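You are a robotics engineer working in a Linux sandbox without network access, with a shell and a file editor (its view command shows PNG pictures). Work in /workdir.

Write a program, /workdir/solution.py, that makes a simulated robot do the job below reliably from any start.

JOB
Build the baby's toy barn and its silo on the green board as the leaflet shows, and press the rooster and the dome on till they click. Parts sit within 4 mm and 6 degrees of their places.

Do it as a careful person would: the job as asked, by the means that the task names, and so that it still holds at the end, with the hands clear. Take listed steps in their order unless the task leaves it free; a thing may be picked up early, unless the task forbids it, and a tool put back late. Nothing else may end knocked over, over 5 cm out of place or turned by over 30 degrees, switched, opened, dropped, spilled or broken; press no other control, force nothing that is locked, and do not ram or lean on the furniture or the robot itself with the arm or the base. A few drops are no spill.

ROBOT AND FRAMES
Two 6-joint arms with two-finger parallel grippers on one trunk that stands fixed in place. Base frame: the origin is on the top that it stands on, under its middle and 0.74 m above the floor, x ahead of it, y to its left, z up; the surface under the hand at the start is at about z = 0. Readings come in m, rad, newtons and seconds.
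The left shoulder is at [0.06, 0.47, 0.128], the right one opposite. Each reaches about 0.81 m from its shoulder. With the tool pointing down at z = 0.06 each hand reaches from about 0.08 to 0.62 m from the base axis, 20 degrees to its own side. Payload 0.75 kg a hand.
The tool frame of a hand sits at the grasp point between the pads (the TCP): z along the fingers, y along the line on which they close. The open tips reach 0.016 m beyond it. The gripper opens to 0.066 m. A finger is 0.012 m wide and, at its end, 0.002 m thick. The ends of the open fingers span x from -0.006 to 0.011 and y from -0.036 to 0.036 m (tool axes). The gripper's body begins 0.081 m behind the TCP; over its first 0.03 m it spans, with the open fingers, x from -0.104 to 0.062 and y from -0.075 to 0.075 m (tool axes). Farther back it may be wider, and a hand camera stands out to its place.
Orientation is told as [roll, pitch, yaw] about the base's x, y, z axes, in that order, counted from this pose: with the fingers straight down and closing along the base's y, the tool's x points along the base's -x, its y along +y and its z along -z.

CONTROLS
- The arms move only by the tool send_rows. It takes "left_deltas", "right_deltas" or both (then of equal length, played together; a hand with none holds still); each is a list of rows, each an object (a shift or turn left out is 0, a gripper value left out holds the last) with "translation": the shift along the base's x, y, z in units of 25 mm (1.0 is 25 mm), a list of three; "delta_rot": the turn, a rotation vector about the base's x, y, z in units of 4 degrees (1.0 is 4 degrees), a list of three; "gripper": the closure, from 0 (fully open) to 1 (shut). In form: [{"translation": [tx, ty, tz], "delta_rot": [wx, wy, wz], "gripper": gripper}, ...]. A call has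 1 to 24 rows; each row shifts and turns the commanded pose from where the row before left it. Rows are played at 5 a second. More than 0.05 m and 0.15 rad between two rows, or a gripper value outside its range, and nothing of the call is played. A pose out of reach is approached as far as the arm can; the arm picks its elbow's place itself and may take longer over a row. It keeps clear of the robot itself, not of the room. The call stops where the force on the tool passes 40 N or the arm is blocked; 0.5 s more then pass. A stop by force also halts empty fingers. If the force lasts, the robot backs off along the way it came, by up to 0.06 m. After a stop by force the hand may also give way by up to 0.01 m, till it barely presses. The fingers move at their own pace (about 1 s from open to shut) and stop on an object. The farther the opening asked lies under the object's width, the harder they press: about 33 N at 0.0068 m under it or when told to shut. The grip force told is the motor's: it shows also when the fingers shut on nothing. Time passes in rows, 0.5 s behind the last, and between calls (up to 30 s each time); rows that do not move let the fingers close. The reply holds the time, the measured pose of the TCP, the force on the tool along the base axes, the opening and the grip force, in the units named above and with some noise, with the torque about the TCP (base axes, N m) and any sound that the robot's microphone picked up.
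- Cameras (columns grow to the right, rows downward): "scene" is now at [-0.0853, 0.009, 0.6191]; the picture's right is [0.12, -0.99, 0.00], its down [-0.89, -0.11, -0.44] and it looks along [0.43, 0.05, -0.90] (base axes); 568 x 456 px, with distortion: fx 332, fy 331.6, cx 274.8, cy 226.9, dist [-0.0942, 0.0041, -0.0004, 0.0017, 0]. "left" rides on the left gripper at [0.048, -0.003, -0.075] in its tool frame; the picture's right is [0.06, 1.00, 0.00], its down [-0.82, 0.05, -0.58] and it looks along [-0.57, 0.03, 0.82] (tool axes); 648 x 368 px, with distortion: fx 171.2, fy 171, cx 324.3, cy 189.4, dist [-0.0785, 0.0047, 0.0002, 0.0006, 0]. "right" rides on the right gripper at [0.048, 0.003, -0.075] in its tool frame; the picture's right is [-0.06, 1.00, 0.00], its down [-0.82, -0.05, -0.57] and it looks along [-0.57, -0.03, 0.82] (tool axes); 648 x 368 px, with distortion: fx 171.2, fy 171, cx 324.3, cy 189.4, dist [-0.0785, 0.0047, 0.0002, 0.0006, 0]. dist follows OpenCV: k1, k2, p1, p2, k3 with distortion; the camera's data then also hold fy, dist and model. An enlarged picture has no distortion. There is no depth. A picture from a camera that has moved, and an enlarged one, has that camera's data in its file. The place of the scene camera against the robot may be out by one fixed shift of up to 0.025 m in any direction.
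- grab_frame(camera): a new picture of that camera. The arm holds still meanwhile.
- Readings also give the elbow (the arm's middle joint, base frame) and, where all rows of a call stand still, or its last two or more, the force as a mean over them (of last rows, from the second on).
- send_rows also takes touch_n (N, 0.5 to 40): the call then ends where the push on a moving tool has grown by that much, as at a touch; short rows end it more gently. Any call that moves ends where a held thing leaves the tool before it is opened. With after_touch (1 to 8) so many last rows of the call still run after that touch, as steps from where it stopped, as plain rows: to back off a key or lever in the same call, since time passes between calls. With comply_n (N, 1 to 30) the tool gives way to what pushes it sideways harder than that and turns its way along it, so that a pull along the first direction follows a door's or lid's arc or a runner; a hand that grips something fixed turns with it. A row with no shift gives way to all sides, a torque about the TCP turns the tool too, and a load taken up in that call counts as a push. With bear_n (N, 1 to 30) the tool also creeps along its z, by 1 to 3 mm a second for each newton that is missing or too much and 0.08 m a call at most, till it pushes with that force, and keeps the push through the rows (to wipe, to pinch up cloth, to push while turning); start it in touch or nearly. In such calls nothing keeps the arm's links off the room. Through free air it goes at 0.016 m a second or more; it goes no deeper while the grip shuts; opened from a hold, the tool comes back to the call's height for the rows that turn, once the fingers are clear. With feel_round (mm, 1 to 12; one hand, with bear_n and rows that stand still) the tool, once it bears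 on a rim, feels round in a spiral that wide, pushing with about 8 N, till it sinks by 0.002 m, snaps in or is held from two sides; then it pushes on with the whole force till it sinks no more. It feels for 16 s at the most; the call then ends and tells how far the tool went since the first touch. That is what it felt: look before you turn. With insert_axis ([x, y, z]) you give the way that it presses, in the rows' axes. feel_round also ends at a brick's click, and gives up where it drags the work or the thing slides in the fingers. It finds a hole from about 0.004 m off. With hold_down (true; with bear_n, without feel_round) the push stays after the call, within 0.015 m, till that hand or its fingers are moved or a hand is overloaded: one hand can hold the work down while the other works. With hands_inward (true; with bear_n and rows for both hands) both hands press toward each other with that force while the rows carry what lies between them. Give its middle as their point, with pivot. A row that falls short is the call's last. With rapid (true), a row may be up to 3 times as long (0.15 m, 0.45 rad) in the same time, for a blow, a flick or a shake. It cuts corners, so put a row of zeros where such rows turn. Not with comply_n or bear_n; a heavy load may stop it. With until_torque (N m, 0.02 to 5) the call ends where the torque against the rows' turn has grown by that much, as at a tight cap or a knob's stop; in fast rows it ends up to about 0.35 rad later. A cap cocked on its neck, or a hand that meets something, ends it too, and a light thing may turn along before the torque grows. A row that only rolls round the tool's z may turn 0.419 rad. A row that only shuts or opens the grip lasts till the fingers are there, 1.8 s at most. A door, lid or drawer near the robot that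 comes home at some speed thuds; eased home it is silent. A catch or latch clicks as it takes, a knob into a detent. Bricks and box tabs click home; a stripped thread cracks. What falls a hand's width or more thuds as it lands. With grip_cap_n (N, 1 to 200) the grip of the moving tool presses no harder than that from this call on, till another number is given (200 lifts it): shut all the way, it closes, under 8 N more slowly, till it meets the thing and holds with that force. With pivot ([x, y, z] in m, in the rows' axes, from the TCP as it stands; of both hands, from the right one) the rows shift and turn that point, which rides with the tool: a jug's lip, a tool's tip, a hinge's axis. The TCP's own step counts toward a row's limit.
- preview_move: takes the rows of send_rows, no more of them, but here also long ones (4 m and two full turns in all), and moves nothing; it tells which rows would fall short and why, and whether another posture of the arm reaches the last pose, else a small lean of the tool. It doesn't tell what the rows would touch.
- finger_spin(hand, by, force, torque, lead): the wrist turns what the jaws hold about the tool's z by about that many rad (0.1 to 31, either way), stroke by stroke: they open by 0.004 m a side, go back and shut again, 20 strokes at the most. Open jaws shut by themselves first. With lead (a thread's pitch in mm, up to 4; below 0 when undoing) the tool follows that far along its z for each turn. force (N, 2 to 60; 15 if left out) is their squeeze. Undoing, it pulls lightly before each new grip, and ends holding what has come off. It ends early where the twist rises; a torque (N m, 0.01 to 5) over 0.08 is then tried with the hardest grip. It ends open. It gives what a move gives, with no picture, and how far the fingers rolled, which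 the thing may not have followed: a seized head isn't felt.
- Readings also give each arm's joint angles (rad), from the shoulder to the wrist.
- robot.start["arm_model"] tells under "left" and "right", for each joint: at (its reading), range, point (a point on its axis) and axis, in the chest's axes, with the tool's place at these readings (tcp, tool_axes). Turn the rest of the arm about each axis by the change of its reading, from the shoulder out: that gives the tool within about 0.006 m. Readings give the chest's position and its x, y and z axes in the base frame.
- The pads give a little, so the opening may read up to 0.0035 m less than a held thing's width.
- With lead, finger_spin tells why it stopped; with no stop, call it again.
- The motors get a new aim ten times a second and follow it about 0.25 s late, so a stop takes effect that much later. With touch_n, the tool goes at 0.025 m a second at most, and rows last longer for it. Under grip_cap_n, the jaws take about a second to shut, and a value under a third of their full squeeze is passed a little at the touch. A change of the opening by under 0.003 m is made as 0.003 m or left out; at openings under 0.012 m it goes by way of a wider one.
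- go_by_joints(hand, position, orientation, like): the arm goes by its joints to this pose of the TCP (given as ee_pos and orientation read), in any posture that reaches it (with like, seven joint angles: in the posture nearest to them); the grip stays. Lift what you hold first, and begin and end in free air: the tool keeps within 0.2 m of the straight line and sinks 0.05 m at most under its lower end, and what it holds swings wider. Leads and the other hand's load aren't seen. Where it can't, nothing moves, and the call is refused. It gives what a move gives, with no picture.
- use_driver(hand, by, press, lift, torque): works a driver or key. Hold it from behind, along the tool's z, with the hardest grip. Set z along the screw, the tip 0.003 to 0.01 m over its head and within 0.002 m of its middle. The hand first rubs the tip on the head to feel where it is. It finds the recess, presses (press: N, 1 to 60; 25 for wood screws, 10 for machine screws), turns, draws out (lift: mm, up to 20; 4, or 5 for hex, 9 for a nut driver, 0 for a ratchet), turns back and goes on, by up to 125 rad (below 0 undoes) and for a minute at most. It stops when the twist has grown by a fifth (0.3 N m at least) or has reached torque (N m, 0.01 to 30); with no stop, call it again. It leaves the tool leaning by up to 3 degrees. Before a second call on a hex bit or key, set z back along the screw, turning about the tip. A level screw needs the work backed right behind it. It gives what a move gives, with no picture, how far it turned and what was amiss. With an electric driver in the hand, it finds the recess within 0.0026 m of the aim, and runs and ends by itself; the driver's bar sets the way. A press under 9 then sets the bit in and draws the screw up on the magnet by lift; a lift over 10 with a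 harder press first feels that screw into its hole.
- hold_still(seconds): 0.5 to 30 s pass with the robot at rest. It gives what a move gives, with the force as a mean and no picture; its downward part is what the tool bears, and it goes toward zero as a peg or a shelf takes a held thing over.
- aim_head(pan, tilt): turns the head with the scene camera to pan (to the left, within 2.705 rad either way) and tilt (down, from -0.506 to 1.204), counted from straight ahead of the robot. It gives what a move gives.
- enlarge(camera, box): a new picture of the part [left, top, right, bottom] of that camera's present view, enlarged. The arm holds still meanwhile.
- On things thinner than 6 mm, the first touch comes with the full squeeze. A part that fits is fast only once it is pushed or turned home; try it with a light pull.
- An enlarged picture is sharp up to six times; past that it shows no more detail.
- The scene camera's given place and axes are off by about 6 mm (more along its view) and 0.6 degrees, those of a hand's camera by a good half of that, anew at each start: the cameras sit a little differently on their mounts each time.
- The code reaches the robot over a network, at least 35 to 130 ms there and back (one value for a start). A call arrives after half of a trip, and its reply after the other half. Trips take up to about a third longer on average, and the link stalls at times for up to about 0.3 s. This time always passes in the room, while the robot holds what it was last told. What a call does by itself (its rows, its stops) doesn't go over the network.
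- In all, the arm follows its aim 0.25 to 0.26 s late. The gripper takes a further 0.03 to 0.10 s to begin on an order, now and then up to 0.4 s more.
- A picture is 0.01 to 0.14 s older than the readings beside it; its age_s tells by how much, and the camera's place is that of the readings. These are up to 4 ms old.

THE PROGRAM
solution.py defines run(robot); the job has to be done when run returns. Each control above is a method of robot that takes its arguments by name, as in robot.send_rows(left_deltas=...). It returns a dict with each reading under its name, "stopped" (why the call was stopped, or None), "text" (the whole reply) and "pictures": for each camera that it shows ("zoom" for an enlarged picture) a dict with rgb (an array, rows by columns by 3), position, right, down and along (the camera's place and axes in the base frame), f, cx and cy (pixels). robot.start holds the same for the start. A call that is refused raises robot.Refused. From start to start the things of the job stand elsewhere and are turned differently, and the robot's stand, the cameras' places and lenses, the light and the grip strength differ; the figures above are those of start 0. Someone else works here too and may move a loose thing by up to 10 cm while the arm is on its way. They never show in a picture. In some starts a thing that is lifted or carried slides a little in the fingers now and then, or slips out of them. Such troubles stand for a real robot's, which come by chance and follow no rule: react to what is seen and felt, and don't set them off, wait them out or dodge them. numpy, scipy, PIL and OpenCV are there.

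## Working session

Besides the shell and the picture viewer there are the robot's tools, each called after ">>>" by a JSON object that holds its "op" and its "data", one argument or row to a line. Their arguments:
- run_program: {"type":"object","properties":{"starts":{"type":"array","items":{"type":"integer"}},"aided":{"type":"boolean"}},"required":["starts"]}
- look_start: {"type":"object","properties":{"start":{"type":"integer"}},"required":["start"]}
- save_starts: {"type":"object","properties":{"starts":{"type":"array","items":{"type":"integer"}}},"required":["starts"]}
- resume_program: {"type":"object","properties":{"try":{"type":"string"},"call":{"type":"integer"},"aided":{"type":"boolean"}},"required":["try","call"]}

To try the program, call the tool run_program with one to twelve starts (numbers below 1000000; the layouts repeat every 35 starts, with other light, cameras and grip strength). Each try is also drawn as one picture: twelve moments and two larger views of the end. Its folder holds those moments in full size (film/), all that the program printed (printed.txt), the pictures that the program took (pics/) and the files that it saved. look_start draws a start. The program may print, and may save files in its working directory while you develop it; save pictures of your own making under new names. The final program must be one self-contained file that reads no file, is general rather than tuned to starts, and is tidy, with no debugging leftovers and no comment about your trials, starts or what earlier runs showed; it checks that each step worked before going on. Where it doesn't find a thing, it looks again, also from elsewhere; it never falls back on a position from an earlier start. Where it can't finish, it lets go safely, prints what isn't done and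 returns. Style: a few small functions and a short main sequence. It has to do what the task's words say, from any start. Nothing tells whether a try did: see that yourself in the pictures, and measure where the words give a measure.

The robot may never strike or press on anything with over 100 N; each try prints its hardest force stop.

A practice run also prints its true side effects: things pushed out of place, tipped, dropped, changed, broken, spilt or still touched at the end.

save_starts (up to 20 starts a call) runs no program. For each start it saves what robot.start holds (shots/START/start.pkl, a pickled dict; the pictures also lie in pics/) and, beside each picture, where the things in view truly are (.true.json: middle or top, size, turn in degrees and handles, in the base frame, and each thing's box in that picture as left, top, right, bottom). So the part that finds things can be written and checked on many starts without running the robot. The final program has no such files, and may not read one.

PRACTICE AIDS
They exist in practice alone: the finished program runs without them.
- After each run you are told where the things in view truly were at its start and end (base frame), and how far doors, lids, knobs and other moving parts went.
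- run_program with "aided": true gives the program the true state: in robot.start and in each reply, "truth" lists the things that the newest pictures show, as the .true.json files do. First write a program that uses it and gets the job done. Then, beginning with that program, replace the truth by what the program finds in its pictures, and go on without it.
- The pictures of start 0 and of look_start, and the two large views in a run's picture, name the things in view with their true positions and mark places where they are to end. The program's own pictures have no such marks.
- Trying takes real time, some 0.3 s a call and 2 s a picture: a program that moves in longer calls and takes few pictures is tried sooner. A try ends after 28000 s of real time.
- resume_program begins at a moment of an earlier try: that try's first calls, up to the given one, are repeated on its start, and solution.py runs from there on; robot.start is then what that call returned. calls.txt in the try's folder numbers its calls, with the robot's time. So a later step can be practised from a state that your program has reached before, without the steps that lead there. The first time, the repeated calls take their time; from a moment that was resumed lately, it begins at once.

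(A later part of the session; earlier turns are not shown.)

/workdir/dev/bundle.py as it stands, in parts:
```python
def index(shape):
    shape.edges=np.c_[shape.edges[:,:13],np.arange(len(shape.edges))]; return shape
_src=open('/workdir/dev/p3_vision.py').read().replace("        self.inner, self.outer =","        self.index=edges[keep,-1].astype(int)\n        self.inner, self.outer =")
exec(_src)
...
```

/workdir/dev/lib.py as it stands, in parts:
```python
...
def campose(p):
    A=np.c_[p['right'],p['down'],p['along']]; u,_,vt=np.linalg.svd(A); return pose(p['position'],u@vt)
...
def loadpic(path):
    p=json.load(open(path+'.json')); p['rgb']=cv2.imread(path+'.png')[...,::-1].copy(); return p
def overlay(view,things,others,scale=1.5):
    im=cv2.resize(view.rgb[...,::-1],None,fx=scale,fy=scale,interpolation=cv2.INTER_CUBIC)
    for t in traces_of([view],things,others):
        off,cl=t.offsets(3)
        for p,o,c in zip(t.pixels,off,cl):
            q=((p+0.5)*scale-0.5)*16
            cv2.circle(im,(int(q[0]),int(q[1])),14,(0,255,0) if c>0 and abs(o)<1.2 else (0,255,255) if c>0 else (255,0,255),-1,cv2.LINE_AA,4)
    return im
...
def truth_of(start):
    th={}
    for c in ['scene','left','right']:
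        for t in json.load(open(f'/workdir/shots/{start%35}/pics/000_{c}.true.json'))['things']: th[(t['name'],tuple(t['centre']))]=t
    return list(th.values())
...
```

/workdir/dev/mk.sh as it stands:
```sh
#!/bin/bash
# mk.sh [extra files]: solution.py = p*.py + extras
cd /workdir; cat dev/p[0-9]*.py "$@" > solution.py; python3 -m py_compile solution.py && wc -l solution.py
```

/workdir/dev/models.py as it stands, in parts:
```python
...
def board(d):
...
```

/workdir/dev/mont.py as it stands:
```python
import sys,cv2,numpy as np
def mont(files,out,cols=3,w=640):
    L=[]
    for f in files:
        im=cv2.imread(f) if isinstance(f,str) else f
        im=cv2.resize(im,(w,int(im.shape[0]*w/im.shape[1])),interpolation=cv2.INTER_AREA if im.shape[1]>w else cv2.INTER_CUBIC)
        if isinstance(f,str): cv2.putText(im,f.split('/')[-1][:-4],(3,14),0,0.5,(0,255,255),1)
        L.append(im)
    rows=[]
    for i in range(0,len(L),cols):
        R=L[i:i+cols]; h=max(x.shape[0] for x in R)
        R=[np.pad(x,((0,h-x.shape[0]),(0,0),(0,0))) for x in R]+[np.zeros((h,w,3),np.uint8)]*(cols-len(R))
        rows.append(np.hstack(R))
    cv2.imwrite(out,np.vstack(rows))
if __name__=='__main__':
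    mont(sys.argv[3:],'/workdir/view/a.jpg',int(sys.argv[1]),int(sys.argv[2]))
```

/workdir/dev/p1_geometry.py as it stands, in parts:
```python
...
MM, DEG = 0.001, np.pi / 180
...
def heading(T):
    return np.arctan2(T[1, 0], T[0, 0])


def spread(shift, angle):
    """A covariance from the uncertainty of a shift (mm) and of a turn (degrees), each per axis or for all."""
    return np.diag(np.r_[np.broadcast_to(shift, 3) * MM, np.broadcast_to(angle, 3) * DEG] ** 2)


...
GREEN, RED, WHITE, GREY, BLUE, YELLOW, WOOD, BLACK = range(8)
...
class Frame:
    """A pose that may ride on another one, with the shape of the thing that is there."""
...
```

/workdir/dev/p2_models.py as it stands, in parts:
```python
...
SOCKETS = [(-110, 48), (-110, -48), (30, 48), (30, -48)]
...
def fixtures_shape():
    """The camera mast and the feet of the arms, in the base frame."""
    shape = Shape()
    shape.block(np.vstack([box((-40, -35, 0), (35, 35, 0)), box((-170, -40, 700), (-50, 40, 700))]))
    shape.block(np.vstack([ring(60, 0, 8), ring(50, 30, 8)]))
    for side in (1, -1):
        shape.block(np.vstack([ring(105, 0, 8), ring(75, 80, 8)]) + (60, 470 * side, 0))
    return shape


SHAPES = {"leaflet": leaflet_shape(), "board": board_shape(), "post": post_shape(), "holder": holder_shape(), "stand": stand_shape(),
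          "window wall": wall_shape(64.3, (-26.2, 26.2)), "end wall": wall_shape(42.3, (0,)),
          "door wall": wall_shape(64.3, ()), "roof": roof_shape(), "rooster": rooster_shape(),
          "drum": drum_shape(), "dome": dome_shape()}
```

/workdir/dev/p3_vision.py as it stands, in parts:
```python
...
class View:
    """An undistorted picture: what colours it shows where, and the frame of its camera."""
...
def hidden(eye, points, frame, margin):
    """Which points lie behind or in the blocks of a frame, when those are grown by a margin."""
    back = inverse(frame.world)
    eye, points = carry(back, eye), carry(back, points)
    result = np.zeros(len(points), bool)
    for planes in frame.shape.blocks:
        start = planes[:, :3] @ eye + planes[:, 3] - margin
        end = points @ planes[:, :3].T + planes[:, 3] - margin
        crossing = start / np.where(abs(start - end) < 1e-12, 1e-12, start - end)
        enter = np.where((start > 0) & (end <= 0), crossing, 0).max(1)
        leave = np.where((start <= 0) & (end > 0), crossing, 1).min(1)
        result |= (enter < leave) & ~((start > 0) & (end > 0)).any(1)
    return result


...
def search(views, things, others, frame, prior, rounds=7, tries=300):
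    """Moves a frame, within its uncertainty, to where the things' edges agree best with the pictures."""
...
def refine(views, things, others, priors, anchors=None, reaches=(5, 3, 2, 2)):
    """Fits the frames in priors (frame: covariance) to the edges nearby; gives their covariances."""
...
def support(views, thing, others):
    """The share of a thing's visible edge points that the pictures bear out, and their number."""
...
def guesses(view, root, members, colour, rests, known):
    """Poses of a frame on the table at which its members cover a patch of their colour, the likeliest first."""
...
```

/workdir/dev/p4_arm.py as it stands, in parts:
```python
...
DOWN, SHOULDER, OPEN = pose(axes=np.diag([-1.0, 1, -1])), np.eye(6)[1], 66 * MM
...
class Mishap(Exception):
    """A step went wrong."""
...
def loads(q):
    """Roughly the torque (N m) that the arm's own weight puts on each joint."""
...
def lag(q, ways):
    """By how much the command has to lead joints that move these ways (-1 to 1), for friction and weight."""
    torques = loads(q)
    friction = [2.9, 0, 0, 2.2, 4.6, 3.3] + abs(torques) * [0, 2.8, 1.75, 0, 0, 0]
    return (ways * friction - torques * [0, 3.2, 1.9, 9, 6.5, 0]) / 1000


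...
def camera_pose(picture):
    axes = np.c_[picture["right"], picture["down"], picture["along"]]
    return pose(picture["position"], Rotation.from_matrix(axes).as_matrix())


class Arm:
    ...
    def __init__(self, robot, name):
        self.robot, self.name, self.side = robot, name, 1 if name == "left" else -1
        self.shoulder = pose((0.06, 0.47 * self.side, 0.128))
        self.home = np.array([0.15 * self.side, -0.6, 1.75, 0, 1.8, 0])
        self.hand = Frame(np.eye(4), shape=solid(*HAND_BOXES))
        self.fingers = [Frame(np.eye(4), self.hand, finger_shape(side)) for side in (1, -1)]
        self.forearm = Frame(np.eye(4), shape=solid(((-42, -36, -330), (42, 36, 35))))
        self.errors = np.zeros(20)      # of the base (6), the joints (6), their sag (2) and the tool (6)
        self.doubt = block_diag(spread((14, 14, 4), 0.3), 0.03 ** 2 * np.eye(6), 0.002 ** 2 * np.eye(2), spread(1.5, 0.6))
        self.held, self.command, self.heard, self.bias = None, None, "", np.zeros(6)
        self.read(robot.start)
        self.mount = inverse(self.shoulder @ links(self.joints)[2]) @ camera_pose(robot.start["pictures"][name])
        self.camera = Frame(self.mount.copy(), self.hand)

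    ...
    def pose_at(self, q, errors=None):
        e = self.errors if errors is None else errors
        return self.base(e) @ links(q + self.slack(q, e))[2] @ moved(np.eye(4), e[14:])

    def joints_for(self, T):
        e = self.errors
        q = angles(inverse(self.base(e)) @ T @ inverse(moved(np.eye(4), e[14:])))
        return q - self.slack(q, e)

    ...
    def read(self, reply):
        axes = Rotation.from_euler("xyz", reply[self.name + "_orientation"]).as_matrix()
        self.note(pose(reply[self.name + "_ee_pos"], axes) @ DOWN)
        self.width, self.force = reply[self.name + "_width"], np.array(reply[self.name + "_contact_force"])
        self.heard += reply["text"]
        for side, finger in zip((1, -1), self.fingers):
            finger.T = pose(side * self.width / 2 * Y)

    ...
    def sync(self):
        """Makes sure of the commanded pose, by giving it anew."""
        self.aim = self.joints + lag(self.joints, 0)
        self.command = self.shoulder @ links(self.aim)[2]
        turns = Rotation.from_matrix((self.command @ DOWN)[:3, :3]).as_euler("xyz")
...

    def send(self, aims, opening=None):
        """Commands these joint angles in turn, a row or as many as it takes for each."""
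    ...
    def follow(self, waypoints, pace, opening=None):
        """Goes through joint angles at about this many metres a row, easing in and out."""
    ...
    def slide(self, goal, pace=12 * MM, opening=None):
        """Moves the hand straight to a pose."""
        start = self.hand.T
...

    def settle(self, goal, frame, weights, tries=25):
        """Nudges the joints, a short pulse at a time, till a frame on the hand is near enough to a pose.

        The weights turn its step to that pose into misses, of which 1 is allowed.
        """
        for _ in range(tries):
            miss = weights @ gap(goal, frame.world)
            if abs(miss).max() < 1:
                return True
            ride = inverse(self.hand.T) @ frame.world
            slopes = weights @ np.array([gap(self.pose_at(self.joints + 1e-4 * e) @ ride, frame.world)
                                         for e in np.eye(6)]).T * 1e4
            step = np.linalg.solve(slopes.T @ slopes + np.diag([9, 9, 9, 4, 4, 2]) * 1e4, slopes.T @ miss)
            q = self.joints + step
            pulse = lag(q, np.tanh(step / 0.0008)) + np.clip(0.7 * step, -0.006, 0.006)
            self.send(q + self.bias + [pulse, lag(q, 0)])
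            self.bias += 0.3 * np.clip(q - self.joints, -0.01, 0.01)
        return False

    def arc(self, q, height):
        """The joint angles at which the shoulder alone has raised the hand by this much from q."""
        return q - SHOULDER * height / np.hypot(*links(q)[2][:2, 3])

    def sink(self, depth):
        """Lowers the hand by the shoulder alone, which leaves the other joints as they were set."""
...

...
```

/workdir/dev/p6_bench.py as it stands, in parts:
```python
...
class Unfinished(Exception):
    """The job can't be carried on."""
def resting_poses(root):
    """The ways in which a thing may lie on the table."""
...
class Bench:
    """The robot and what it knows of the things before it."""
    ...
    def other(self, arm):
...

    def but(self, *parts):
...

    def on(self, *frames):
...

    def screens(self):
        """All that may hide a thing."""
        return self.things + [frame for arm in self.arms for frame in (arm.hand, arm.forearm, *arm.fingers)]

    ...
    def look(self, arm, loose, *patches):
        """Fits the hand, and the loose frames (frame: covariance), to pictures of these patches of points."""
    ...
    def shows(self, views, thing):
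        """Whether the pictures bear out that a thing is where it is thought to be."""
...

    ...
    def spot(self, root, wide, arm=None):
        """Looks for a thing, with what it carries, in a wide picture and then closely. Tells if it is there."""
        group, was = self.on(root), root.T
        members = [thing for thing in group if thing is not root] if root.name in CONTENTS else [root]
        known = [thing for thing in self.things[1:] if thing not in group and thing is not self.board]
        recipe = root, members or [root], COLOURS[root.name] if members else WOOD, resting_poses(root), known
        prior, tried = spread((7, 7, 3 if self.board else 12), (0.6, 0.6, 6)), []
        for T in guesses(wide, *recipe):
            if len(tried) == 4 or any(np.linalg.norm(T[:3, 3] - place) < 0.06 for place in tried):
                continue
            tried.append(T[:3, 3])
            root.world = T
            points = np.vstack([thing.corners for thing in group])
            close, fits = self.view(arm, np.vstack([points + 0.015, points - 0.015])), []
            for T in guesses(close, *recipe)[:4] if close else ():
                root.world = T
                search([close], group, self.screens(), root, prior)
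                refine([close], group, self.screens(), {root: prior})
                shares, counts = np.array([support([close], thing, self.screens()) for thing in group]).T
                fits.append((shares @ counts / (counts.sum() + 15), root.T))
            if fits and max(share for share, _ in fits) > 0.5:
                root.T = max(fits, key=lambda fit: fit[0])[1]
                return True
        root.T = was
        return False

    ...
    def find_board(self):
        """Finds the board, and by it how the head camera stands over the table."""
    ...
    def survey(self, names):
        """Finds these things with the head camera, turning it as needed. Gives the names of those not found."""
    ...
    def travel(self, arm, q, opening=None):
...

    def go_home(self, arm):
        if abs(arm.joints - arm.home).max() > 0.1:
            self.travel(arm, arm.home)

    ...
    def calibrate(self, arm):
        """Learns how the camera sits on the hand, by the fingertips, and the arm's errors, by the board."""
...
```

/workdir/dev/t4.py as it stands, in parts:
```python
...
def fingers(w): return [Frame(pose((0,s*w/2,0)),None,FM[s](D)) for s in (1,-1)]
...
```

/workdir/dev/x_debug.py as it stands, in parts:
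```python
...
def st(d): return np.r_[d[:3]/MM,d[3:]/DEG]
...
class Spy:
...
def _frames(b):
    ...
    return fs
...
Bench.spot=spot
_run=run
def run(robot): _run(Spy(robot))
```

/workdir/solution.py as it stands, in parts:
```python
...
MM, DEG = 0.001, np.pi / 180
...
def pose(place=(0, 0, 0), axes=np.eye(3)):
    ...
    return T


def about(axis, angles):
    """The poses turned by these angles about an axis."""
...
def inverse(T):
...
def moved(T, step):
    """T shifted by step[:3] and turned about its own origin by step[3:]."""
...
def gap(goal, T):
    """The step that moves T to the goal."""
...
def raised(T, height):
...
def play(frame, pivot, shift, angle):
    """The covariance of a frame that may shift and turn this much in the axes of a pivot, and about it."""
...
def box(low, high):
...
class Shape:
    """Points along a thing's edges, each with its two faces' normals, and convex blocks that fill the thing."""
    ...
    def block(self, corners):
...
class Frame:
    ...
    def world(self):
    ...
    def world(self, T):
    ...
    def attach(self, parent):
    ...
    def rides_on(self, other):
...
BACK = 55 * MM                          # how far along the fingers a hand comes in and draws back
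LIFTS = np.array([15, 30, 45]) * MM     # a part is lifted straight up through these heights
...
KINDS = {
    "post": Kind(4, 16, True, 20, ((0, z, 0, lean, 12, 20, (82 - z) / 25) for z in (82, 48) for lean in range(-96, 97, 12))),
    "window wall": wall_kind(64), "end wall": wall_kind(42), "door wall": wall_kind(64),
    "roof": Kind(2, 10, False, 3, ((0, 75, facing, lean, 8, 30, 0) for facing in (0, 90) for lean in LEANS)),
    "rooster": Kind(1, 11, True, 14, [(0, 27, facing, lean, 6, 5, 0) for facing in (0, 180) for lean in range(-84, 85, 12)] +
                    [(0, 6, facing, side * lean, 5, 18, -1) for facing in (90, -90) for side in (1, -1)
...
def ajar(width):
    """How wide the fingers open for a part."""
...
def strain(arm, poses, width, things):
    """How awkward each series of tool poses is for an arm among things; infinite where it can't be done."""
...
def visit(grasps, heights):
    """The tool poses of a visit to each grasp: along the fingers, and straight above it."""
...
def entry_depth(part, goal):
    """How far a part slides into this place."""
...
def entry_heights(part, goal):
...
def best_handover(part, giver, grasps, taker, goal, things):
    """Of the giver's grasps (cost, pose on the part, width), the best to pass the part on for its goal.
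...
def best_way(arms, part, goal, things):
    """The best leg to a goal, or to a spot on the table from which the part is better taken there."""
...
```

View /workdir/view/a.jpg

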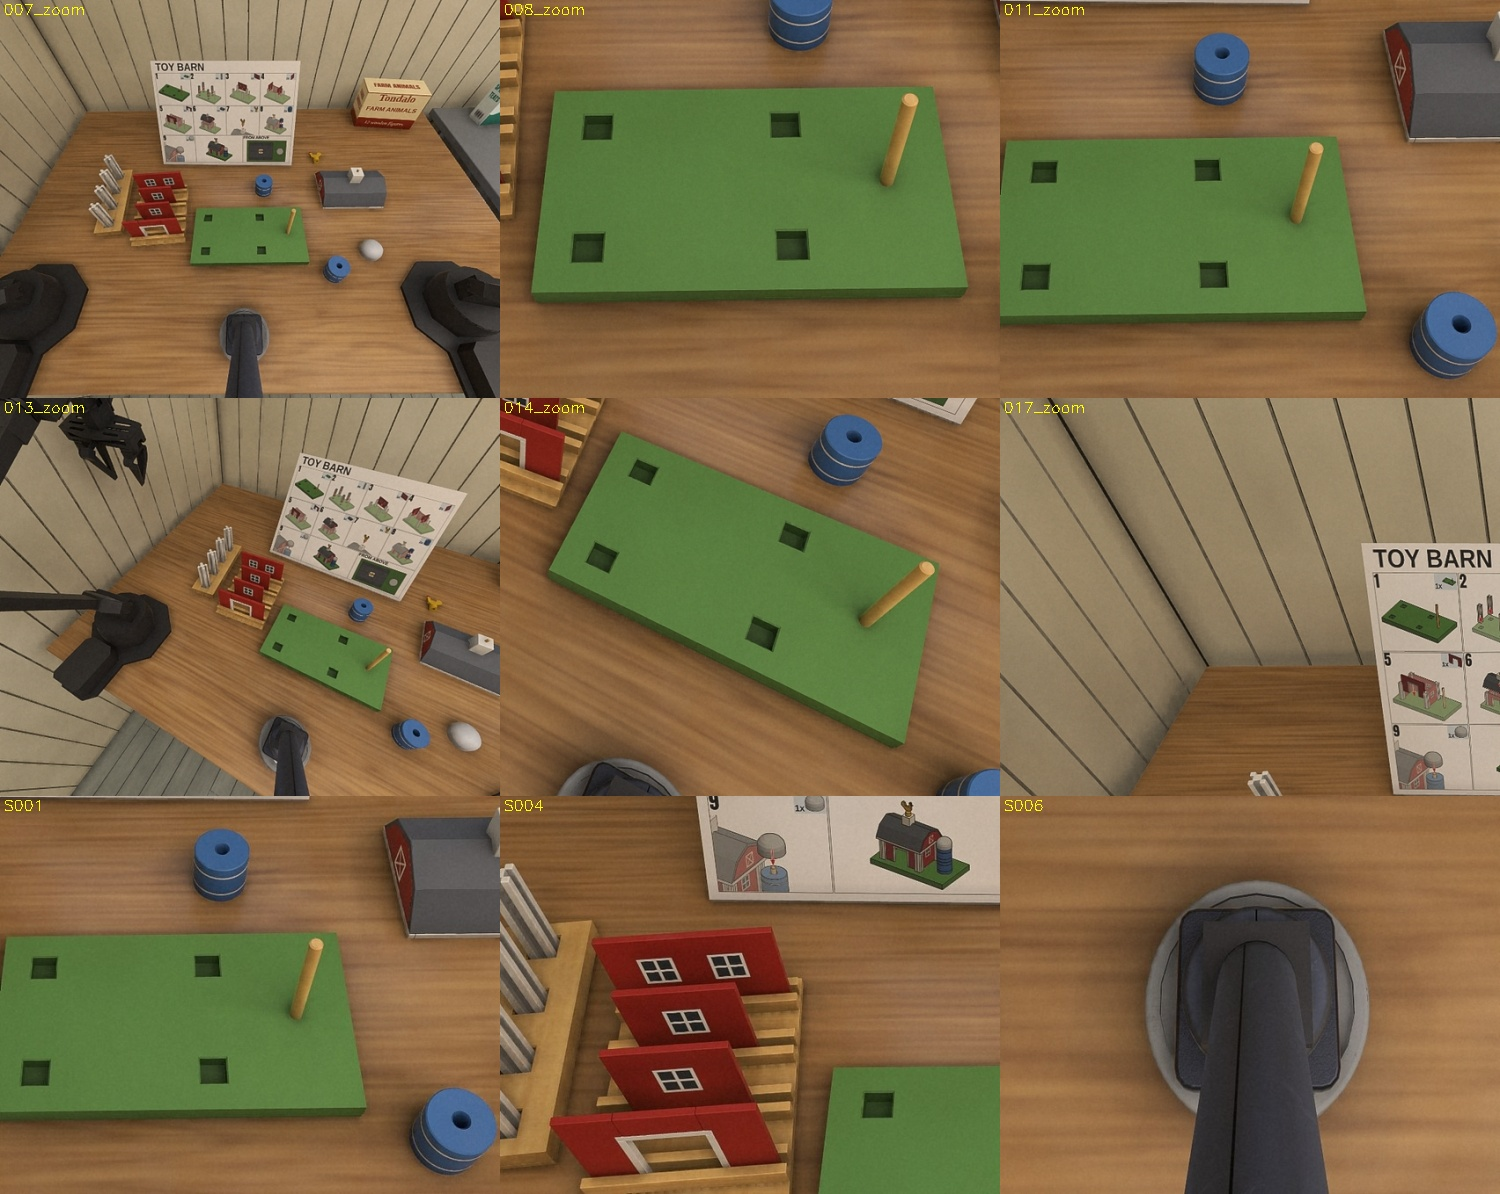

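```bash
cd /workdir; cat > dev/v1.py <<'E'
exec(open('/workdir/dev/lib.py').read())
d='runs/011_start29/pics/'
w=loadpic(d+'007_zoom'); c=loadpic(d+'008_zoom')
print({k:v for k,v in w.items() if k!='rgb'})
wide=View(w,Frame(camera_pose(w))); close=View(c,Frame(camera_pose(c)))
print(camera_pose(w)); print(campose(w))
root=Frame(np.eye(4),None,SHAPES['board'],'board')
rec=root,[root],GREEN,resting_poses(root),[]
ims=[]
for T in guesses(close,*rec)[:4]:
    root.world=T; print(T[:3,3]*1000,heading(T)/DEG)
    prior=spread((7,7,12),(0.6,0.6,6))
    search([close],[root],[],root,prior); print('  ',root.place*1000,heading(root.world)/DEG)
    refine([close],[root],[],{root:prior}); print('  ',root.place*1000,heading(root.world)/DEG,support([close],root,[]))
    ims.append(overlay(close,[root],[],1))
    fx=Frame(np.eye(4),shape=fixtures_shape())
    print('with fixtures',support([close],root,[fx]))
mont(ims,'view/a.jpg',2,568)
print([ (t['name'],t['centre'],t['yaw']) for t in truth_of(29) if 'board' in t['name']])
E
python3 dev/v1.py
```

```text
{'position': [-0.0692, -0.0001, 0.6333], 'right': [-0.0016, -1.0, 0.0], 'down': [-0.8127, 0.0013, -0.5827], 'along': [0.5827, -0.0009, -0.8127], 'f': 282.4, 'cx': 275.0, 'cy': 224.7, 'age_s': 0.135}
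[[-0.   -0.81  0.58 -0.07]
 [-1.    0.   -0.   -0.  ]
 [-0.   -0.58 -0.81  0.63]
 [ 0.    0.    0.    1.  ]]
[[-0.   -0.81  0.58 -0.07]
 [-1.    0.   -0.   -0.  ]
 [-0.   -0.58 -0.81  0.63]
 [ 0.    0.    0.    1.  ]]
[254.74 -16.72  -0.  ] 90.0
   [236.63 -19.05  24.43] 90.98663567724103
   [233.58 -18.64  30.55] 90.51950351931711 (np.float64(0.46964285714285714), 560)
with fixtures (np.float64(0.0), 0)
[254.74 -16.72  -0.  ] -90.00000000000001
   [234.42 -18.8   28.72] -89.34196393267203
   [233.56 -18.65  30.56] -89.54748855862157 (np.float64(0.9839285714285714), 560)
with fixtures (np.float64(0.0), 0)
[247.73 -22.72  -0.  ] 100.0
   [238.63 -18.81  20.92] 90.20095047118599
   [233.52 -18.59  30.62] 90.45551708124499 (np.float64(0.46964285714285714), 560)
with fixtures (np.float64(0.0), 0)
[247.73 -22.72  -0.  ] -80.00000000000003
   [239.09 -19.3   19.87] -89.87029463285988
   [233.57 -18.65  30.54] -89.5495455793065 (np.float64(0.9839285714285714), 560)
with fixtures (np.float64(0.0), 0)
[('barn board', [0.237, -0.015, 0.065], -90.0)]
```

```bash
cd /workdir; python3 - <<'E'
import re
p='dev/p3_vision.py'; s=open(p).read()
s=s.replace("result |= (enter < leave) & ~((start > 0) & (end > 0)).any(1)","result |= (enter < leave) & ~((start > 0) & (end > 0)).any(1) & (start.max() > 0)")
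open(p,'w').write(s)
E
cat > dev/v2.py <<'E'
exec(open('/workdir/dev/lib.py').read())
names={}
for s in range(35):
    for t in truth_of(s):
        names.setdefault(t['name'],[]).append(t['centre']+t['size']+[t['yaw']])
for n,v in names.items():
    v=np.array(v); print(n,len(v),v.min(0),v.max(0))
print(truth_of(29)[0])
E
python3 dev/v2.py; cat dev/u5.py
```

```text
barn board 35 [   0.17   -0.16    0.07    0.29    0.16    0.13 -170.  ] [  0.36   0.17   0.07   0.29   0.16   0.13 179.  ]
window wall 35 [   0.27    0.09    0.05    0.13    0.01    0.08 -122.  ] [  0.46   0.39   0.05   0.13   0.01   0.08 -58.  ]
end wall 70 [   0.17    0.07    0.05    0.09    0.01    0.08 -122.  ] [  0.41   0.39   0.05   0.09   0.01   0.08 -58.  ]
door wall 35 [   0.12    0.06    0.05    0.13    0.01    0.08 -122.  ] [  0.31   0.39   0.05   0.13   0.01   0.08 -58.  ]
corner post 140 [   0.15    0.28    0.06    0.02    0.02    0.1  -121.  ] [  0.54   0.58   0.06   0.02   0.02   0.1  -53.  ]
barn roof 35 [   0.32   -0.48    0.05    0.17    0.13    0.1  -174.  ] [  0.56  -0.11   0.05   0.17   0.13   0.1  160.  ]
silo drum 70 [   0.04   -0.56    0.02    0.05    0.05    0.05 -175.  ] [  0.55   0.15   0.02   0.05   0.05   0.05 179.  ]
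rooster vane 35 [   0.08   -0.6     0.01    0.04    0.02    0.05 -180.  ] [  0.53  -0.06   0.01   0.04   0.02   0.05 157.  ]
silo dome 35 [   0.02   -0.62    0.02    0.05    0.05    0.03 -175.  ] [  0.56  -0.06   0.02   0.05   0.05   0.03 179.  ]
slotted stand 35 [   0.19    0.07    0.01    0.14    0.19    0.02 -122.  ] [  0.39   0.39   0.01   0.14   0.19   0.02 -58.  ]
post holder 11 [   0.29    0.34    0.01    0.07    0.22    0.02 -121.  ] [  0.46   0.56   0.01   0.07   0.22   0.02 -62.  ]
farm animals box 3 [  0.72  -0.57   0.07   0.2    0.09   0.14 -97.  ] [  0.72  -0.37   0.07   0.2    0.09   0.14 -97.  ]
barn leaflet 21 [   0.56   -0.16    0.13    0.42    0.19    0.27 -103.  ] [  0.65   0.18   0.13   0.42   0.19   0.27 -80.  ]
{'name': 'barn board', 'centre': [0.237, -0.015, 0.065], 'size': [0.29, 0.16, 0.13], 'yaw': -90.0, 'tilt': 0, 'foot_top_z': [0.0, 0.13], 'box': [301, -40, 555, 135]}
exec(open('/workdir/dev/lib.py').read())
class Rb: pass
def goals(B):
    G=[('post',pose((x*MM,y*MM,.005))) for x,y in SOCKETS]
    G+=[('window wall',pose((-.04,.048,.02))),('end wall',pose((-.11,0,.02))@about(Z,90*DEG)),('end wall',pose((.03,0,.02))@about(Z,90*DEG)),('door wall',pose((-.04,-.048,.02)))]
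    G+=[('roof',pose((-.04,0,.104))),('rooster',pose((-.04,0,.19))),('drum',pose((.1,0,.02))),('drum',pose((.1,0,.068))),('dome',pose((.1,0,.116)))]
    return [(n,B.world@T) for n,T in G]
def desc(part,G):
    z=G[:3,2]; return f"lean{np.degrees(np.arccos(-z[2])):3.0f}"
for s in map(int,sys.argv[1:]):
    rb=Rb(); rb.start=pickle.load(open(f'/workdir/shots/{s}/start.pkl','rb')); arms=[Arm(rb,'left'),Arm(rb,'right')]
    tr=truth_of(s); things=true_frames(tr); B=[t for t in things if t.name=='board'][0]
    for t in tr:
        if 'leaflet' in t['name']: things.append(Frame(pose((*t['centre'][:2],0))@about(Z,t['yaw']*DEG)@pose((0,-.0965,0)),None,SHAPES['leaflet'],'leaflet'))
    things.append(Frame(np.eye(4),None,fixtures_shape()))
    done=[]; line=f'{s:2d}'; t0=time.time()
    for n,goal in goals(B):
        opts=[]
        for p in things:
            if p.name==n and p not in done:
                opts.append((best_way(arms,p,goal,[t for t in things if t is not p]),p))
                if opts[-1][0][0]<1: break
        (c,arm,G,w,to),p=min(opts,key=lambda o:o[0][0]); 
        line+=f"|{n[:3]} {arm.name[0]}{'H' if to is None else ' ' if to is goal else 'T'}{c:3.1f}{desc(p,G)[4:]}"
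        p.world=goal; done.append(p)
    print(line,f'{time.time()-t0:.0f}s',flush=True)
```

```bash
cd /workdir; python3 - <<'E'
p='dev/p2_models.py'; s=open(p).read()
s=s.replace('''    """The camera mast and the feet of the arms, in the base frame."""
    shape = Shape()
''','''    """The camera mast, the feet of the arms and the far end of the table, in the base frame."""
    shape = Shape()
    shape.block(box((670, -900, 0), (900, 900, 150)))
''')
open(p,'w').write(s)
p='dev/p4_arm.py'; s=open(p).read()
a=s.index('    def settle('); b=s.index('    def arc(')
s=s[:a]+'''    def settle(self, goal, frame, shift, angle, tries=25):
        """Nudges the joints, a pulse at a time, till a frame on the hand is this near (mm, degrees) to a pose."""
        weights = np.linalg.inv(np.sqrt(spread(shift, angle))) @ block_diag(goal[:3, :3].T, goal[:3, :3].T)
        for _ in range(tries):
            miss = weights @ gap(goal, frame.world)
            if abs(miss).max() < 1:
                break
            ride = inverse(self.hand.T) @ frame.world
            slopes = weights @ np.array([gap(self.pose_at(self.joints + 1e-4 * e) @ ride, frame.world)
                                         for e in np.eye(6)]).T * 1e4
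            step = np.linalg.solve(slopes.T @ slopes + np.diag([9, 9, 9, 4, 4, 2]) * 1e4, slopes.T @ miss)
            q = self.joints + step
            pulse = lag(q, np.tanh(step / 0.0008)) + np.clip(0.7 * step, -0.006, 0.006)
            self.send(q + self.bias + [pulse, lag(q, 0)])
            self.bias += 0.3 * np.clip(q - self.joints, -0.01, 0.01)

    def grasp_for(self, frame, T):
        """The pose of the hand at which a frame on it has this pose."""
        return T @ inverse(frame.world) @ self.hand.T

'''+s[b:]
open(p,'w').write(s)
E
cat > dev/p7_job.py <<'E'


# ---------------------------------------------------------------- taking and passing parts

HOVER, GAP = 22 * MM, 4 * MM            # heights over a mouth: to arrive, and to take aim


def root_of(thing):
    return thing if thing.parent is None or thing.parent.shape is None or not thing.parent.name else root_of(thing.parent)


def in_grip(arm, scale=1.0):
    """The held part with the play that it has between the pads."""
    return {arm.held: play(arm.held, arm.hand.T, scale * np.array([1.5, 0.2, 1.5]), scale * np.array([0.4, 2, 0.4]))}


def around(place, reach):
    return place + box(-np.ones(3), np.ones(3)) * reach * MM


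def sight(bench, arm, part, doubt):
    """Looks at a part that the hand is near. It has to be where it was, give or take the doubt (mm)."""
    root, loose = root_of(part), {}
    if root is not part:
        loose = {root: spread((doubt, doubt, 1), (0.3, 0.3, doubt))}
    held = any(part is a.held for a in bench.arms)
    loose[part] = spread(doubt, doubt) if held else spread(1, 1.5) if loose else spread((doubt, doubt, 1), (0.5, 0.5, doubt))
    points = np.vstack([thing.corners for thing in loose])
    views = bench.look(arm, loose, np.vstack([points + 3 * doubt * MM, points - 3 * doubt * MM]))
    if not bench.shows(views, part):
        raise Mishap(f"the {part.name} is not where it was")


def grip(bench, arm, part, grasp, width):
    """Closes a hand on a part, which may be in the other hand."""
    bench.travel(arm, arm.joints_for(part.world @ grasp @ pose(-BACK * Z)), ajar(width))
    sight(bench, arm, part, 4)
    arm.slide(part.world @ grasp @ pose(-BACK / 2 * Z))
    sight(bench, arm, part, 1.5)
    arm.slide(part.world @ grasp, 8 * MM)
    arm.settle(part.world @ grasp, arm.hand, (1.5, 1, 1.5), 1.5, 8)
    arm.grip(0)
    if not -4 * MM < arm.width - width < 2.5 * MM:
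        release(arm, width)
        raise Mishap(f"the {part.name} was not gripped well")
    slip = gap(inverse(part.world @ grasp) @ arm.hand.T, np.eye(4))
    part.parent, part.T = arm.hand, inverse(grasp @ moved(np.eye(4), slip * [1, 0, 1, 0, 1, 0]))
    arm.held, arm.pinch = part, arm.width


def release(arm, width):
    """Opens the fingers and draws the hand back along them."""
    arm.held = None
    arm.grip(ajar(width))
    arm.slide(arm.hand.T @ pose(-BACK * Z))


def check_grip(bench, arm):
    """Sees how a part sits in the fingers."""
    part = arm.held
    views = bench.look(arm, in_grip(arm, 2), part.corners)
    if not bench.shows(views, part):
        raise Mishap(f"the {part.name} is not in the hand as it was")


def pick(bench, leg):
    bench.go_home(bench.other(leg.arm))
    grip(bench, leg.arm, leg.part, leg.grasp, leg.width)
    leg.arm.slide(raised(leg.arm.hand.T, LIFTS[-1]), 8 * MM)
    check_grip(bench, leg.arm)


def hand_over(bench, giver, goal):
    """Passes a part to the other hand, which is to take it to the goal."""
    part, taker, given = giver.held, bench.other(giver), giver.pinch
    _, *way = best_handover(part, giver, [(0, inverse(part.T), given)], taker, goal, bench.but(part))
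    if not way:
        raise Mishap(f"the {part.name} can't be passed on as it is held")
    bench.travel(giver, giver.joints_for(way[1] @ inverse(part.T)))
    check_grip(bench, giver)
    grip(bench, taker, part, *way[2:])
    release(giver, given)
    bench.go_home(giver)
    check_grip(bench, taker)
    return taker


def best_turn(bench, arm, goal):
    """Of the poses in which the held part looks as at the goal, the one that suits the arm best."""
    part = arm.held
    goals = goal @ KINDS[part.name].turns
    costs = strain(arm, visit(goals @ inverse(part.T), entry_heights(part, goal)), arm.pinch, bench.but(part))
    return KINDS[part.name].turns[costs.argmin()], costs.min()


def set_down(bench, arm, spot):
    """Stands the held part on the table."""
    part = arm.held
    spot = spot @ best_turn(bench, arm, spot)[0]
    bench.travel(arm, arm.joints_for(arm.grasp_for(part, raised(spot, HOVER))))
    check_grip(bench, arm)
    arm.slide(arm.grasp_for(part, raised(spot, -2 * MM)), 5 * MM)
    part.parent, part.T = None, spot
    release(arm, arm.pinch)


def fetch(bench, parts, goal):
    """Gets one of the parts into the hand that is to take it to the goal."""
    while True:
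        leg = min((best_way(bench.arms, part, goal, bench.but(part)) for part in parts), key=price)
        print('LEG', leg.part.name, leg.arm.name, 'cost %.1f' % leg.cost, 'passed', leg.passed, 'spot', leg.spot is not None, 'axis', leg.grasp[:3, 2], leg.grasp[:3, 3] * 1000)
        if np.isinf(leg.cost):
            raise Unfinished(f"neither arm can get at the {leg.part.name}")
        pick(bench, leg)
        arm = hand_over(bench, leg.arm, goal if leg.spot is None else leg.spot) if leg.passed else leg.arm
        if leg.spot is None:
            return arm
        set_down(bench, arm, leg.spot)
        parts = [leg.part]


# ---------------------------------------------------------------- fitting parts

def watch(bench, arm, seats, *patches):
    """Looks at the held part and at what it goes on."""
    loose = {bench.board: spread((1, 1, 0.2), (0.05, 0.05, 0.4)), **in_grip(arm, 0.7)}
    loose.update({seat: play(seat, seat.world, (0.3, 0.3, 0.1), 0.7) for seat in seats})
    return bench.look(arm, loose, *patches)


def enter(bench, arm, tip, mouth, seats, shift, angle, depth):
    """Brings a frame on the held part over a mouth, this exactly (mm, degrees), and lowers it in."""
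    for attempt in range(6):
        aside = pose(np.array([0, (0, 1, -1, 2, -2, 0)[attempt], 0]) * shift[1] * 2 * MM)
        for rounds in range(5):
            hover = arm.pose_at(arm.arc(arm.joints_for(arm.grasp_for(tip, mouth.world @ aside)), GAP))
            hover = hover @ inverse(arm.hand.T) @ tip.world
            miss = inverse(hover) @ tip.world
            print('   miss', st(gap(miss, np.eye(4))))
            if rounds and (abs(miss[:3, 3]) < 1.5 * MM * np.array(shift)).all():
                break
            if np.linalg.norm(miss[:3, 3]) > GAP:
                arm.slide(arm.grasp_for(tip, hover), 6 * MM)
            arm.settle(hover, tip, shift, angle)
            watch(bench, arm, seats, np.vstack([arm.held.corners, around(mouth.place, 30)] + [s.corners for s in seats]))
        arm.sink(tip.place[2] - mouth.place[2] + depth)
        watch(bench, arm, seats, np.vstack([arm.held.corners, around(mouth.place, 30)] + [s.corners for s in seats]))
        print('   sunk', st(gap(inverse(mouth.world) @ tip.world, np.eye(4))), 'F', arm.force)
        if tip.place[2] < mouth.place[2] - min(depth / 2, 3 * MM):
            return
        arm.slide(raised(arm.hand.T, GAP + 2 * MM), 6 * MM)
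    raise Mishap(f"the {arm.held.name} did not go in")


def lower(bench, arm, goal, seats):
    """Slides the held part down to its place, correcting its way by sight."""
    part = arm.held
    for _ in range(8):
        height = part.place[2] - goal.place[2]
        print('   lower', st(gap(inverse(goal.world) @ part.world, np.eye(4))), 'F', arm.force)
        if height < 1 * MM:
            return
        arm.slide(arm.grasp_for(part, raised(goal.world, height - 30 * MM if height > 36 * MM else -2 * MM)), 5 * MM)
        watch(bench, arm, seats, np.vstack([part.corners, around(goal.place, 40)]))
    raise Mishap(f"the {part.name} sticks on its way down")


def arrive(bench, arm, goal, seats):
    """Brings the held part over its goal, turned as suits the arm."""
    part = arm.held
    goal.T = goal.T @ best_turn(bench, arm, goal.world)[0]
    height = entry_depth(part, goal.world) + HOVER
    bench.travel(arm, arm.joints_for(arm.grasp_for(part, raised(goal.world, height))))
    loose = {bench.board: spread((3, 3, 0.2), (0.05, 0.05, 1)), **in_grip(arm, 2)}
    views = bench.look(arm, loose, np.vstack([bench.board.corners, part.corners]))
    if not bench.shows(views, bench.board) or not bench.shows(views, part):
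        raise Mishap(f"the board or the {part.name} is not where it was")


def fit_plain(bench, arm, goal, seats):
    part = arm.held
    mouth = Frame(pose(entry_depth(part, goal.world) * Z), goal)
    enter(bench, arm, part, mouth, seats, (0.5, 0.5, 1.5), (1, 1, 1), 8 * MM)
    lower(bench, arm, goal, seats)


def groove(post, goal):
    """The top of the groove of a post that faces a wall's place, turned like that place."""
    inward = about(Z, np.arange(4) * 90 * DEG) @ pose(5.2 * MM * X + 99 * MM * Z)
    top = min(inward, key=lambda T: np.linalg.norm((post.world @ T)[:3, 3] - goal.place))
    mouth = Frame(pose((post.world @ top)[:3, 3], goal.world[:3, :3]))
    mouth.attach(post)
    return mouth


def fit_wall(bench, arm, goal, seats):
    """Tips a wall so that one lower corner goes into its groove first, then the other; then slides it down."""
    wall = arm.held
    half = np.vstack(wall.shape.corners)[:, 0].max()
    posts = sorted(bench.placed("post"), key=lambda post: np.linalg.norm(post.place - goal.place))[:2]
    side = np.sign((inverse(wall.world) @ arm.camera.world)[0, 3])
    posts.sort(key=lambda post: -side * (inverse(goal.world) @ post.world)[0, 3])
    tipped = about(Y, side * 6 * MM / half)
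    for post, end, room, depth in zip(posts, (side, -side), (2.3, 1.0), (6, 8)):
        mouth = groove(post, goal)
        mouth.T = mouth.T @ pose(-end * room * MM * X) @ tipped
        enter(bench, arm, Frame(pose(end * half * X), wall), mouth, posts, (0.6, 0.2, 1.2), (1, 1, 0.4), depth * MM)
    arm.slide(arm.grasp_for(wall, raised(goal.world, 66 * MM)), 4 * MM)
    lower(bench, arm, goal, posts)


def build(bench, name, goal):
    parts = [thing for thing in bench.things if thing.name == name and not thing.rides_on(bench.board)]
    arm = fetch(bench, parts, goal.world)
    part = arm.held
    seats = [goal.parent] if goal.parent is not bench.board else []
    arrive(bench, arm, goal, seats)
    (fit_wall if "wall" in name else fit_plain)(bench, arm, goal, seats)
    part.attach(bench.board)
    release(arm, arm.pinch)
    views = bench.look(arm, {bench.board: spread((1, 1, 0.2), (0.05, 0.05, 0.4)), part: spread(1, 1.5)},
                       np.vstack([part.corners, around(goal.place, 40)]))
    print('PLACED', name, st(gap(inverse(goal.world) @ part.world, np.eye(4))))


STEPS = [("post", (x, y, 5), 0) for x, y in SOCKETS] + [
    ("window wall", (-40, 48, 20), 0), ("end wall", (-110, 0, 20), 90), ("end wall", (30, 0, 20), 90),
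    ("door wall", (-40, -48, 20), 0), ("roof", (-40, 0, 104), 0), ("rooster", (-40, 0, 190), 0),
    ("drum", (100, 0, 20), 0), ("drum", (100, 0, 68), 0), ("dome", (100, 0, 116), 0)]


def prepare(bench):
    for arm in bench.arms:
        arm.sync()
        arm.follow([arm.arc(arm.joints, 0.1), arm.home], 36 * MM, OPEN)
    bench.find_board()
    print('missing', bench.survey(["leaflet", "stand", "holder", "roof", "drum", "drum", "dome", "rooster"]))
    for arm in bench.arms:
        bench.calibrate(arm)


def run(robot):
    bench = Bench(robot)
    prepare(bench)
    for name, place, yaw in STEPS:
        build(bench, name, Frame(pose(np.array(place) * MM) @ about(Z, yaw * DEG), bench.board))
    for arm in bench.arms:
        bench.go_home(arm)
E
python3 - <<'E'
p='/workdir/dev/p6_bench.py'; s=open(p).read()
s=s.replace('''    def screens(self):''','''    def placed(self, name):
        return [thing for thing in self.on(self.board) if thing.name == name]

    def screens(self):''')
s=s.replace("3 if self.board else 12","3 if self.board else 18")
s=s.replace("self.travel(arm, arm.home)","self.travel(arm, arm.home)")
open(p,'w').write(s)
p='/workdir/dev/p4_arm.py'; s=open(p).read()
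s=s.replace('''self.held, self.command, self.heard, self.bias = None, None, "", np.zeros(6)''','''self.held, self.pinch, self.heard, self.bias = None, 0.0, "", np.zeros(6)''')
open(p,'w').write(s)
p='/workdir/dev/x_debug.py'; s=open(p).read()
s=s[:s.index('_run=run')]
s+='''
def dump(b):
    fs=[]
    def add(f):
        if f is not None and f not in fs: add(f.parent); fs.append(f)
    for f in _frames(b): add(f)
    return None
import io, base64, traceback
class _P(pickle.Pickler):
    def persistent_id(s,o):
        if isinstance(o,Spy): return 'robot'
        for k,v in SHAPES.items():
            if o is v: return 'shape:'+k
        if isinstance(o,type) and o.__name__ in ('Bench','Arm','Frame','Shape'): return 'class:'+o.__name__
        return None
    def reducer_override(s,o):
        if type(o).__name__ in ('Bench','Arm','Frame','Shape'): return (type(o).__new__ if False else object.__new__,(type(o),),o.__dict__) if False else NotImplemented
        return NotImplemented
def _save(b):
    ids={}; out=[]
    def enc(o):
        if isinstance(o,Spy): return ('robot',)
        for k,v in SHAPES.items():
            if o is v: return ('shape',k)
        if isinstance(o,(Bench,Arm,Frame,Shape)):
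            if id(o) not in ids:
                ids[id(o)]=len(out); out.append(None); out[ids[id(o)]]=(type(o).__name__,{k:enc(v) for k,v in o.__dict__.items() if k!='heard'})
            return ('ref',ids[id(o)])
        if isinstance(o,list): return ('list',[enc(v) for v in o])
        return ('raw',o)
    enc(b); return out
def _load(out,robot):
    objs=[object.__new__(globals()[n]) for n,_ in out]
    def dec(e):
        return robot if e[0]=='robot' else SHAPES[e[1]] if e[0]=='shape' else objs[e[1]] if e[0]=='ref' else [dec(v) for v in e[1]] if e[0]=='list' else e[1]
    for o,(n,d) in zip(objs,out):
        o.__dict__.update({k:dec(v) for k,v in d.items()})
        if n=='Arm': o.heard=''
    return objs[0]
_step=[0]; _ck=globals().get('CK'); _ck=_ck and pickle.loads(base64.b64decode(_ck)); _only=globals().get('ONLY',99)
_build=build
def build(bench,name,*a):
    _step[0]+=1
    if _ck and _step[0]<_ck['step'] or _step[0]>_only: return
    r=bench.robot
    print(f'==== STEP {_step[0]} {name} call {r.n} t{r.t:.0f}',flush=True)
    pickle.dump(dict(step=_step[0],n=r.n,bench=_save(bench),start={'pictures':{k:dict(p,rgb=np.zeros(p['rgb'].shape[:2]+(0,))) for k,p in r.start['pictures'].items()}}),open(f'ck{_step[0]:02d}.pkl','wb'))
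    _build(bench,name,*a)
if _ck:
    def prepare(bench): pass
    _Bench=Bench
    def _init(self,robot):
        b=_load(_ck['bench'],robot); self.__dict__=b.__dict__; robot.start=_ck['start']; robot.n=_ck['n']
    Bench.__init__=_init
_run=run
def run(robot):
    try: _run(Spy(robot))
    except Exception: print(traceback.format_exc())
'''
a=s.index('def dump(b):'); b=s.index('def _save(b):')
s=s[:a]+'import io, base64, traceback\n'+s[b:]
s=s.replace("    _Bench=Bench\n","")
open(p,'w').write(s)
E
cat > dev/mkd.sh <<'E'
#!/bin/bash
# mkd.sh [checkpoint.pkl|-] [last step] [extra files]: solution.py with debugging, optionally resuming from a checkpoint
cd /workdir; echo > /tmp/ck.py
if [ -n "$1" ] && [ "$1" != "-" ]; then echo "CK='$(base64 -w0 $1)'" >> /tmp/ck.py; python3 -c "import pickle;print('resume at call',pickle.load(open('$1','rb'))['n'])"; fi
[ -n "$2" ] && echo "ONLY=$2" >> /tmp/ck.py
shift; shift
dev/mk.sh "$@" /tmp/ck.py dev/x_debug.py
E
chmod +x dev/mkd.sh; dev/mkd.sh - 5
```

```text
1588 solution.py
```

>>> {"op": "run_program", "data": {
  "starts": [29],
  "aided": true
}}

```text
start 29: the program ran to its end; ended at 392 s after 348 calls; force stops 0; side effects: none; picture: runs/012_start29/film.png
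truly, at the start (base frame, m): barn board middle [0.237, -0.015, 0.065], turned -90.0 degrees; window wall middle [0.386, 0.237, 0.05], turned -85.0 degrees; end wall middle [0.336, 0.233, 0.05], turned -85.0 degrees; end wall middle [0.286, 0.229, 0.05], turned -85.0 degrees; door wall middle [0.237, 0.225, 0.05], turned -85.0 degrees; corner post middle [0.271, 0.364, 0.055], turned -84.0 degrees; corner post middle [0.327, 0.37, 0.055], turned -84.0 degrees; corner post middle [0.383, 0.376, 0.055], turned -84.0 degrees; corner post middle [0.438, 0.382, 0.055], turned -84.0 degrees; barn roof middle [0.39, -0.315, 0.049], turned -90.0 degrees; silo drum middle [0.138, -0.219, 0.024], turned -143.0 degrees; silo drum middle [0.393, -0.061, 0.024], turned -56.0 degrees; rooster vane middle [0.53, -0.243, 0.006], turned 92.0 degrees; silo dome middle [0.193, -0.324, 0.017], turned -96.0 degrees; slotted stand middle [0.311, 0.231, 0.011], turned -85.0 degrees; barn leaflet middle [0.595, 0.049, 0.133], turned -91.0 degrees
truly, at the end (base frame, m): barn board middle [0.237, -0.015, 0.065], turned -90.0 degrees; window wall middle [0.286, 0.026, 0.064], turned 90.0 degrees; end wall middle [0.336, 0.233, 0.05], turned -85.0 degrees; end wall middle [0.286, 0.229, 0.05], turned -85.0 degrees; door wall middle [0.236, 0.225, 0.05], turned -85.0 degrees; corner post middle [0.189, -0.045, 0.058], turned 1.0 degrees; corner post middle [0.285, -0.044, 0.058], turned 0.0 degrees; corner post middle [0.188, 0.095, 0.058], turned 90.0 degrees; corner post middle [0.285, 0.095, 0.058], turned 91.0 degrees; barn roof middle [0.39, -0.315, 0.049], turned -90.0 degrees; silo drum middle [0.138, -0.219, 0.024], turned -143.0 degrees; silo drum middle [0.393, -0.061, 0.024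], turned -56.0 degrees; rooster vane middle [0.53, -0.243, 0.006], turned 92.0 degrees; silo dome middle [0.193, -0.324, 0.017], turned -96.0 degrees; post holder middle [0.354, 0.373, 0.01], turned -84.0 degrees; slotted stand middle [0.311, 0.231, 0.011], turned -86.0 degrees
 -0. -0.1 0. ]0.68/368 post[0.  0.1 0.  0.1 -0.  0.1]0.97/319 post[0. 0. 0. -0. 0. 0.]0.79/192
   miss [-0.8  0.4  0.1 -0.4 -0.2 -0.1]
L062 c249 t288 l cpu0.9 hand[-0.5 -0.7 0.2 0.1 -0. -0.1] board[-0.1 0. -0.  0.  0. -0.1]0.92/204 windo[-0.2 0. -0.1 -0. -0. -0. ]0.67/369 post[-0. 0. 0. 0. -0. 0.]0.98/326 post[-0.  0.1 -0. -0.1 -0.  0. ]0.80/193
L063 c252 t291 l cpu0.9 hand[-0.4 -0.7 0.2 0.1 -0.1 -0.1] board[0.2 0.  0.1 -0. -0.  0. ]0.94/201 windo[-0. -0.2 -0.  0.1 0. -0.1]0.72/365 post[-0.1 -0.  0.  0.1 -0.5 0.2]0.95/290 post[0. -0.  0.  0.1 0.  0. ]0.82/177
   sunk [-1.5  1.1 -4.2 -0.  -1.4 -0.2] F [-2.1  1.8  0.6]
   miss [-2.8  1.4  1.3  0.1 -1.3 -0. ]
L064 c279 t317 l cpu0.9 hand[-0.3 -0.6 0.2 0.1 -0.1 0.1] board[-0.2 -0.1 0.  0.  0. -0. ]0.93/199 windo[0. -0.1 -0.1 0.  0.1 0. ]0.72/365 post[-0.  0.  0. -0.2 0.5 -0.2]0.97/279 post[0.1 -0.  0. -0. -0.  0. ]0.83/199
   miss [-1.2 -0.3  0.8  0.1 -1.4  0. ]
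L065 c306 t344 l cpu0.8 hand[-0.5 -0.6 0.  0. -0.1 -0.1] board[0. -0. 0. 0. 0. 0.]0.93/191 windo[0.  0.1 -0.1 -0.1 -0.  0. ]0.72/365 post[0. -0.  0.  0.1 0.  0. ]0.98/290 post[0. -0.1 0. -0. -0. -0. ]0.81/178
   miss [-1.9  0.1  1.9  0.3 -1.2  0.1]
L066 c333 t370 l cpu0.9 hand[-0.4 -0.8 0.2 -0. -0.1 -0. ] board[0.1 0.1 0.  0.  0. -0. ]0.94/194 windo[-0. -0.1 0.2 0. -0.1 -0. ]0.73/364 post[-0. -0.1 0. -0.1 0. -0.1]0.97/309 post[-0.1 0.  0.  0. -0.  0. ]0.89/176
   miss [-0.5  0.2 -1.8  0.3 -1.3 -0.1]
L067 c336 t373 l cpu0.9 hand[-0.4 -0.6 -0.2 0.1 -0. -0. ] board[0.1 -0. -0. -0.  0.  0. ]0.95/189 windo[-0.4 0.  0.1 -0. -0.  0. ]0.73/356 post[0. -0. -0.  0.1 -0. -0. ]0.95/296 post[0.1 0. 0. 0.1 0. 0.1]0.88/154
   sunk [-0.4 -0.  -9.4  0.6 -1.8 -0.2] F [1.3 0.5 1.2]
   lower [ 0.3  0.5 63.9  0.1 -0.1  0.1] F [-2.4  5.9 -2.5]
L068 c340 t378 l cpu0.8 hand[0.2 -0.8 -0.1 0.2 -0.1 0. ] board[0.4 0.2 -0.1 -0.  0.  0. ]0.90/119 windo[0. -0.1 0.4 0.1 -0.2 -0. ]0.67/305 post[0.1 -0. -0.  0.  0. -0.1]1.00/241 post[-0. -0.1 0.  0.7 0.2 0.4]0.94/131
   lower [-1.6  0.5 33.9  0.2 -0.  -0.3] F [-0.2 -1.3  2.4]
L069 c343 t382 l cpu0.8 hand[-0. -0.8 0.1 0.1 0. -0. ] board[0.2 -0. -0. -0. -0. -0. ]0.95/83 windo[1.2 0.3 0.3 -0.1 -0.3 0.2]0.66/262 post[-0.  0.2 -0. -0.2 -0.  0.4]0.99/149 post[-0.  0.1 0. -0.5 -0.2 -0.4]0.85/163
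   lower [ 0.1 -1.2 -1.6 -0.3  0.3 -0.3] F [ 1.  -0.1 10.1]
L070 c347 t387 l cpu0.8 hand[-0.6 -0.5 0.2 0. -0.2 -0. ] board[-0.1 -0. -0.1 -0. -0.  0. ]0.94/137 windo[1. -0.7 0.7 -0.2 0.2 0. ]0.64/362
PLACED window wall [-0.8 -0.5 -0.9 -0.1  0.2 -0.3]
```

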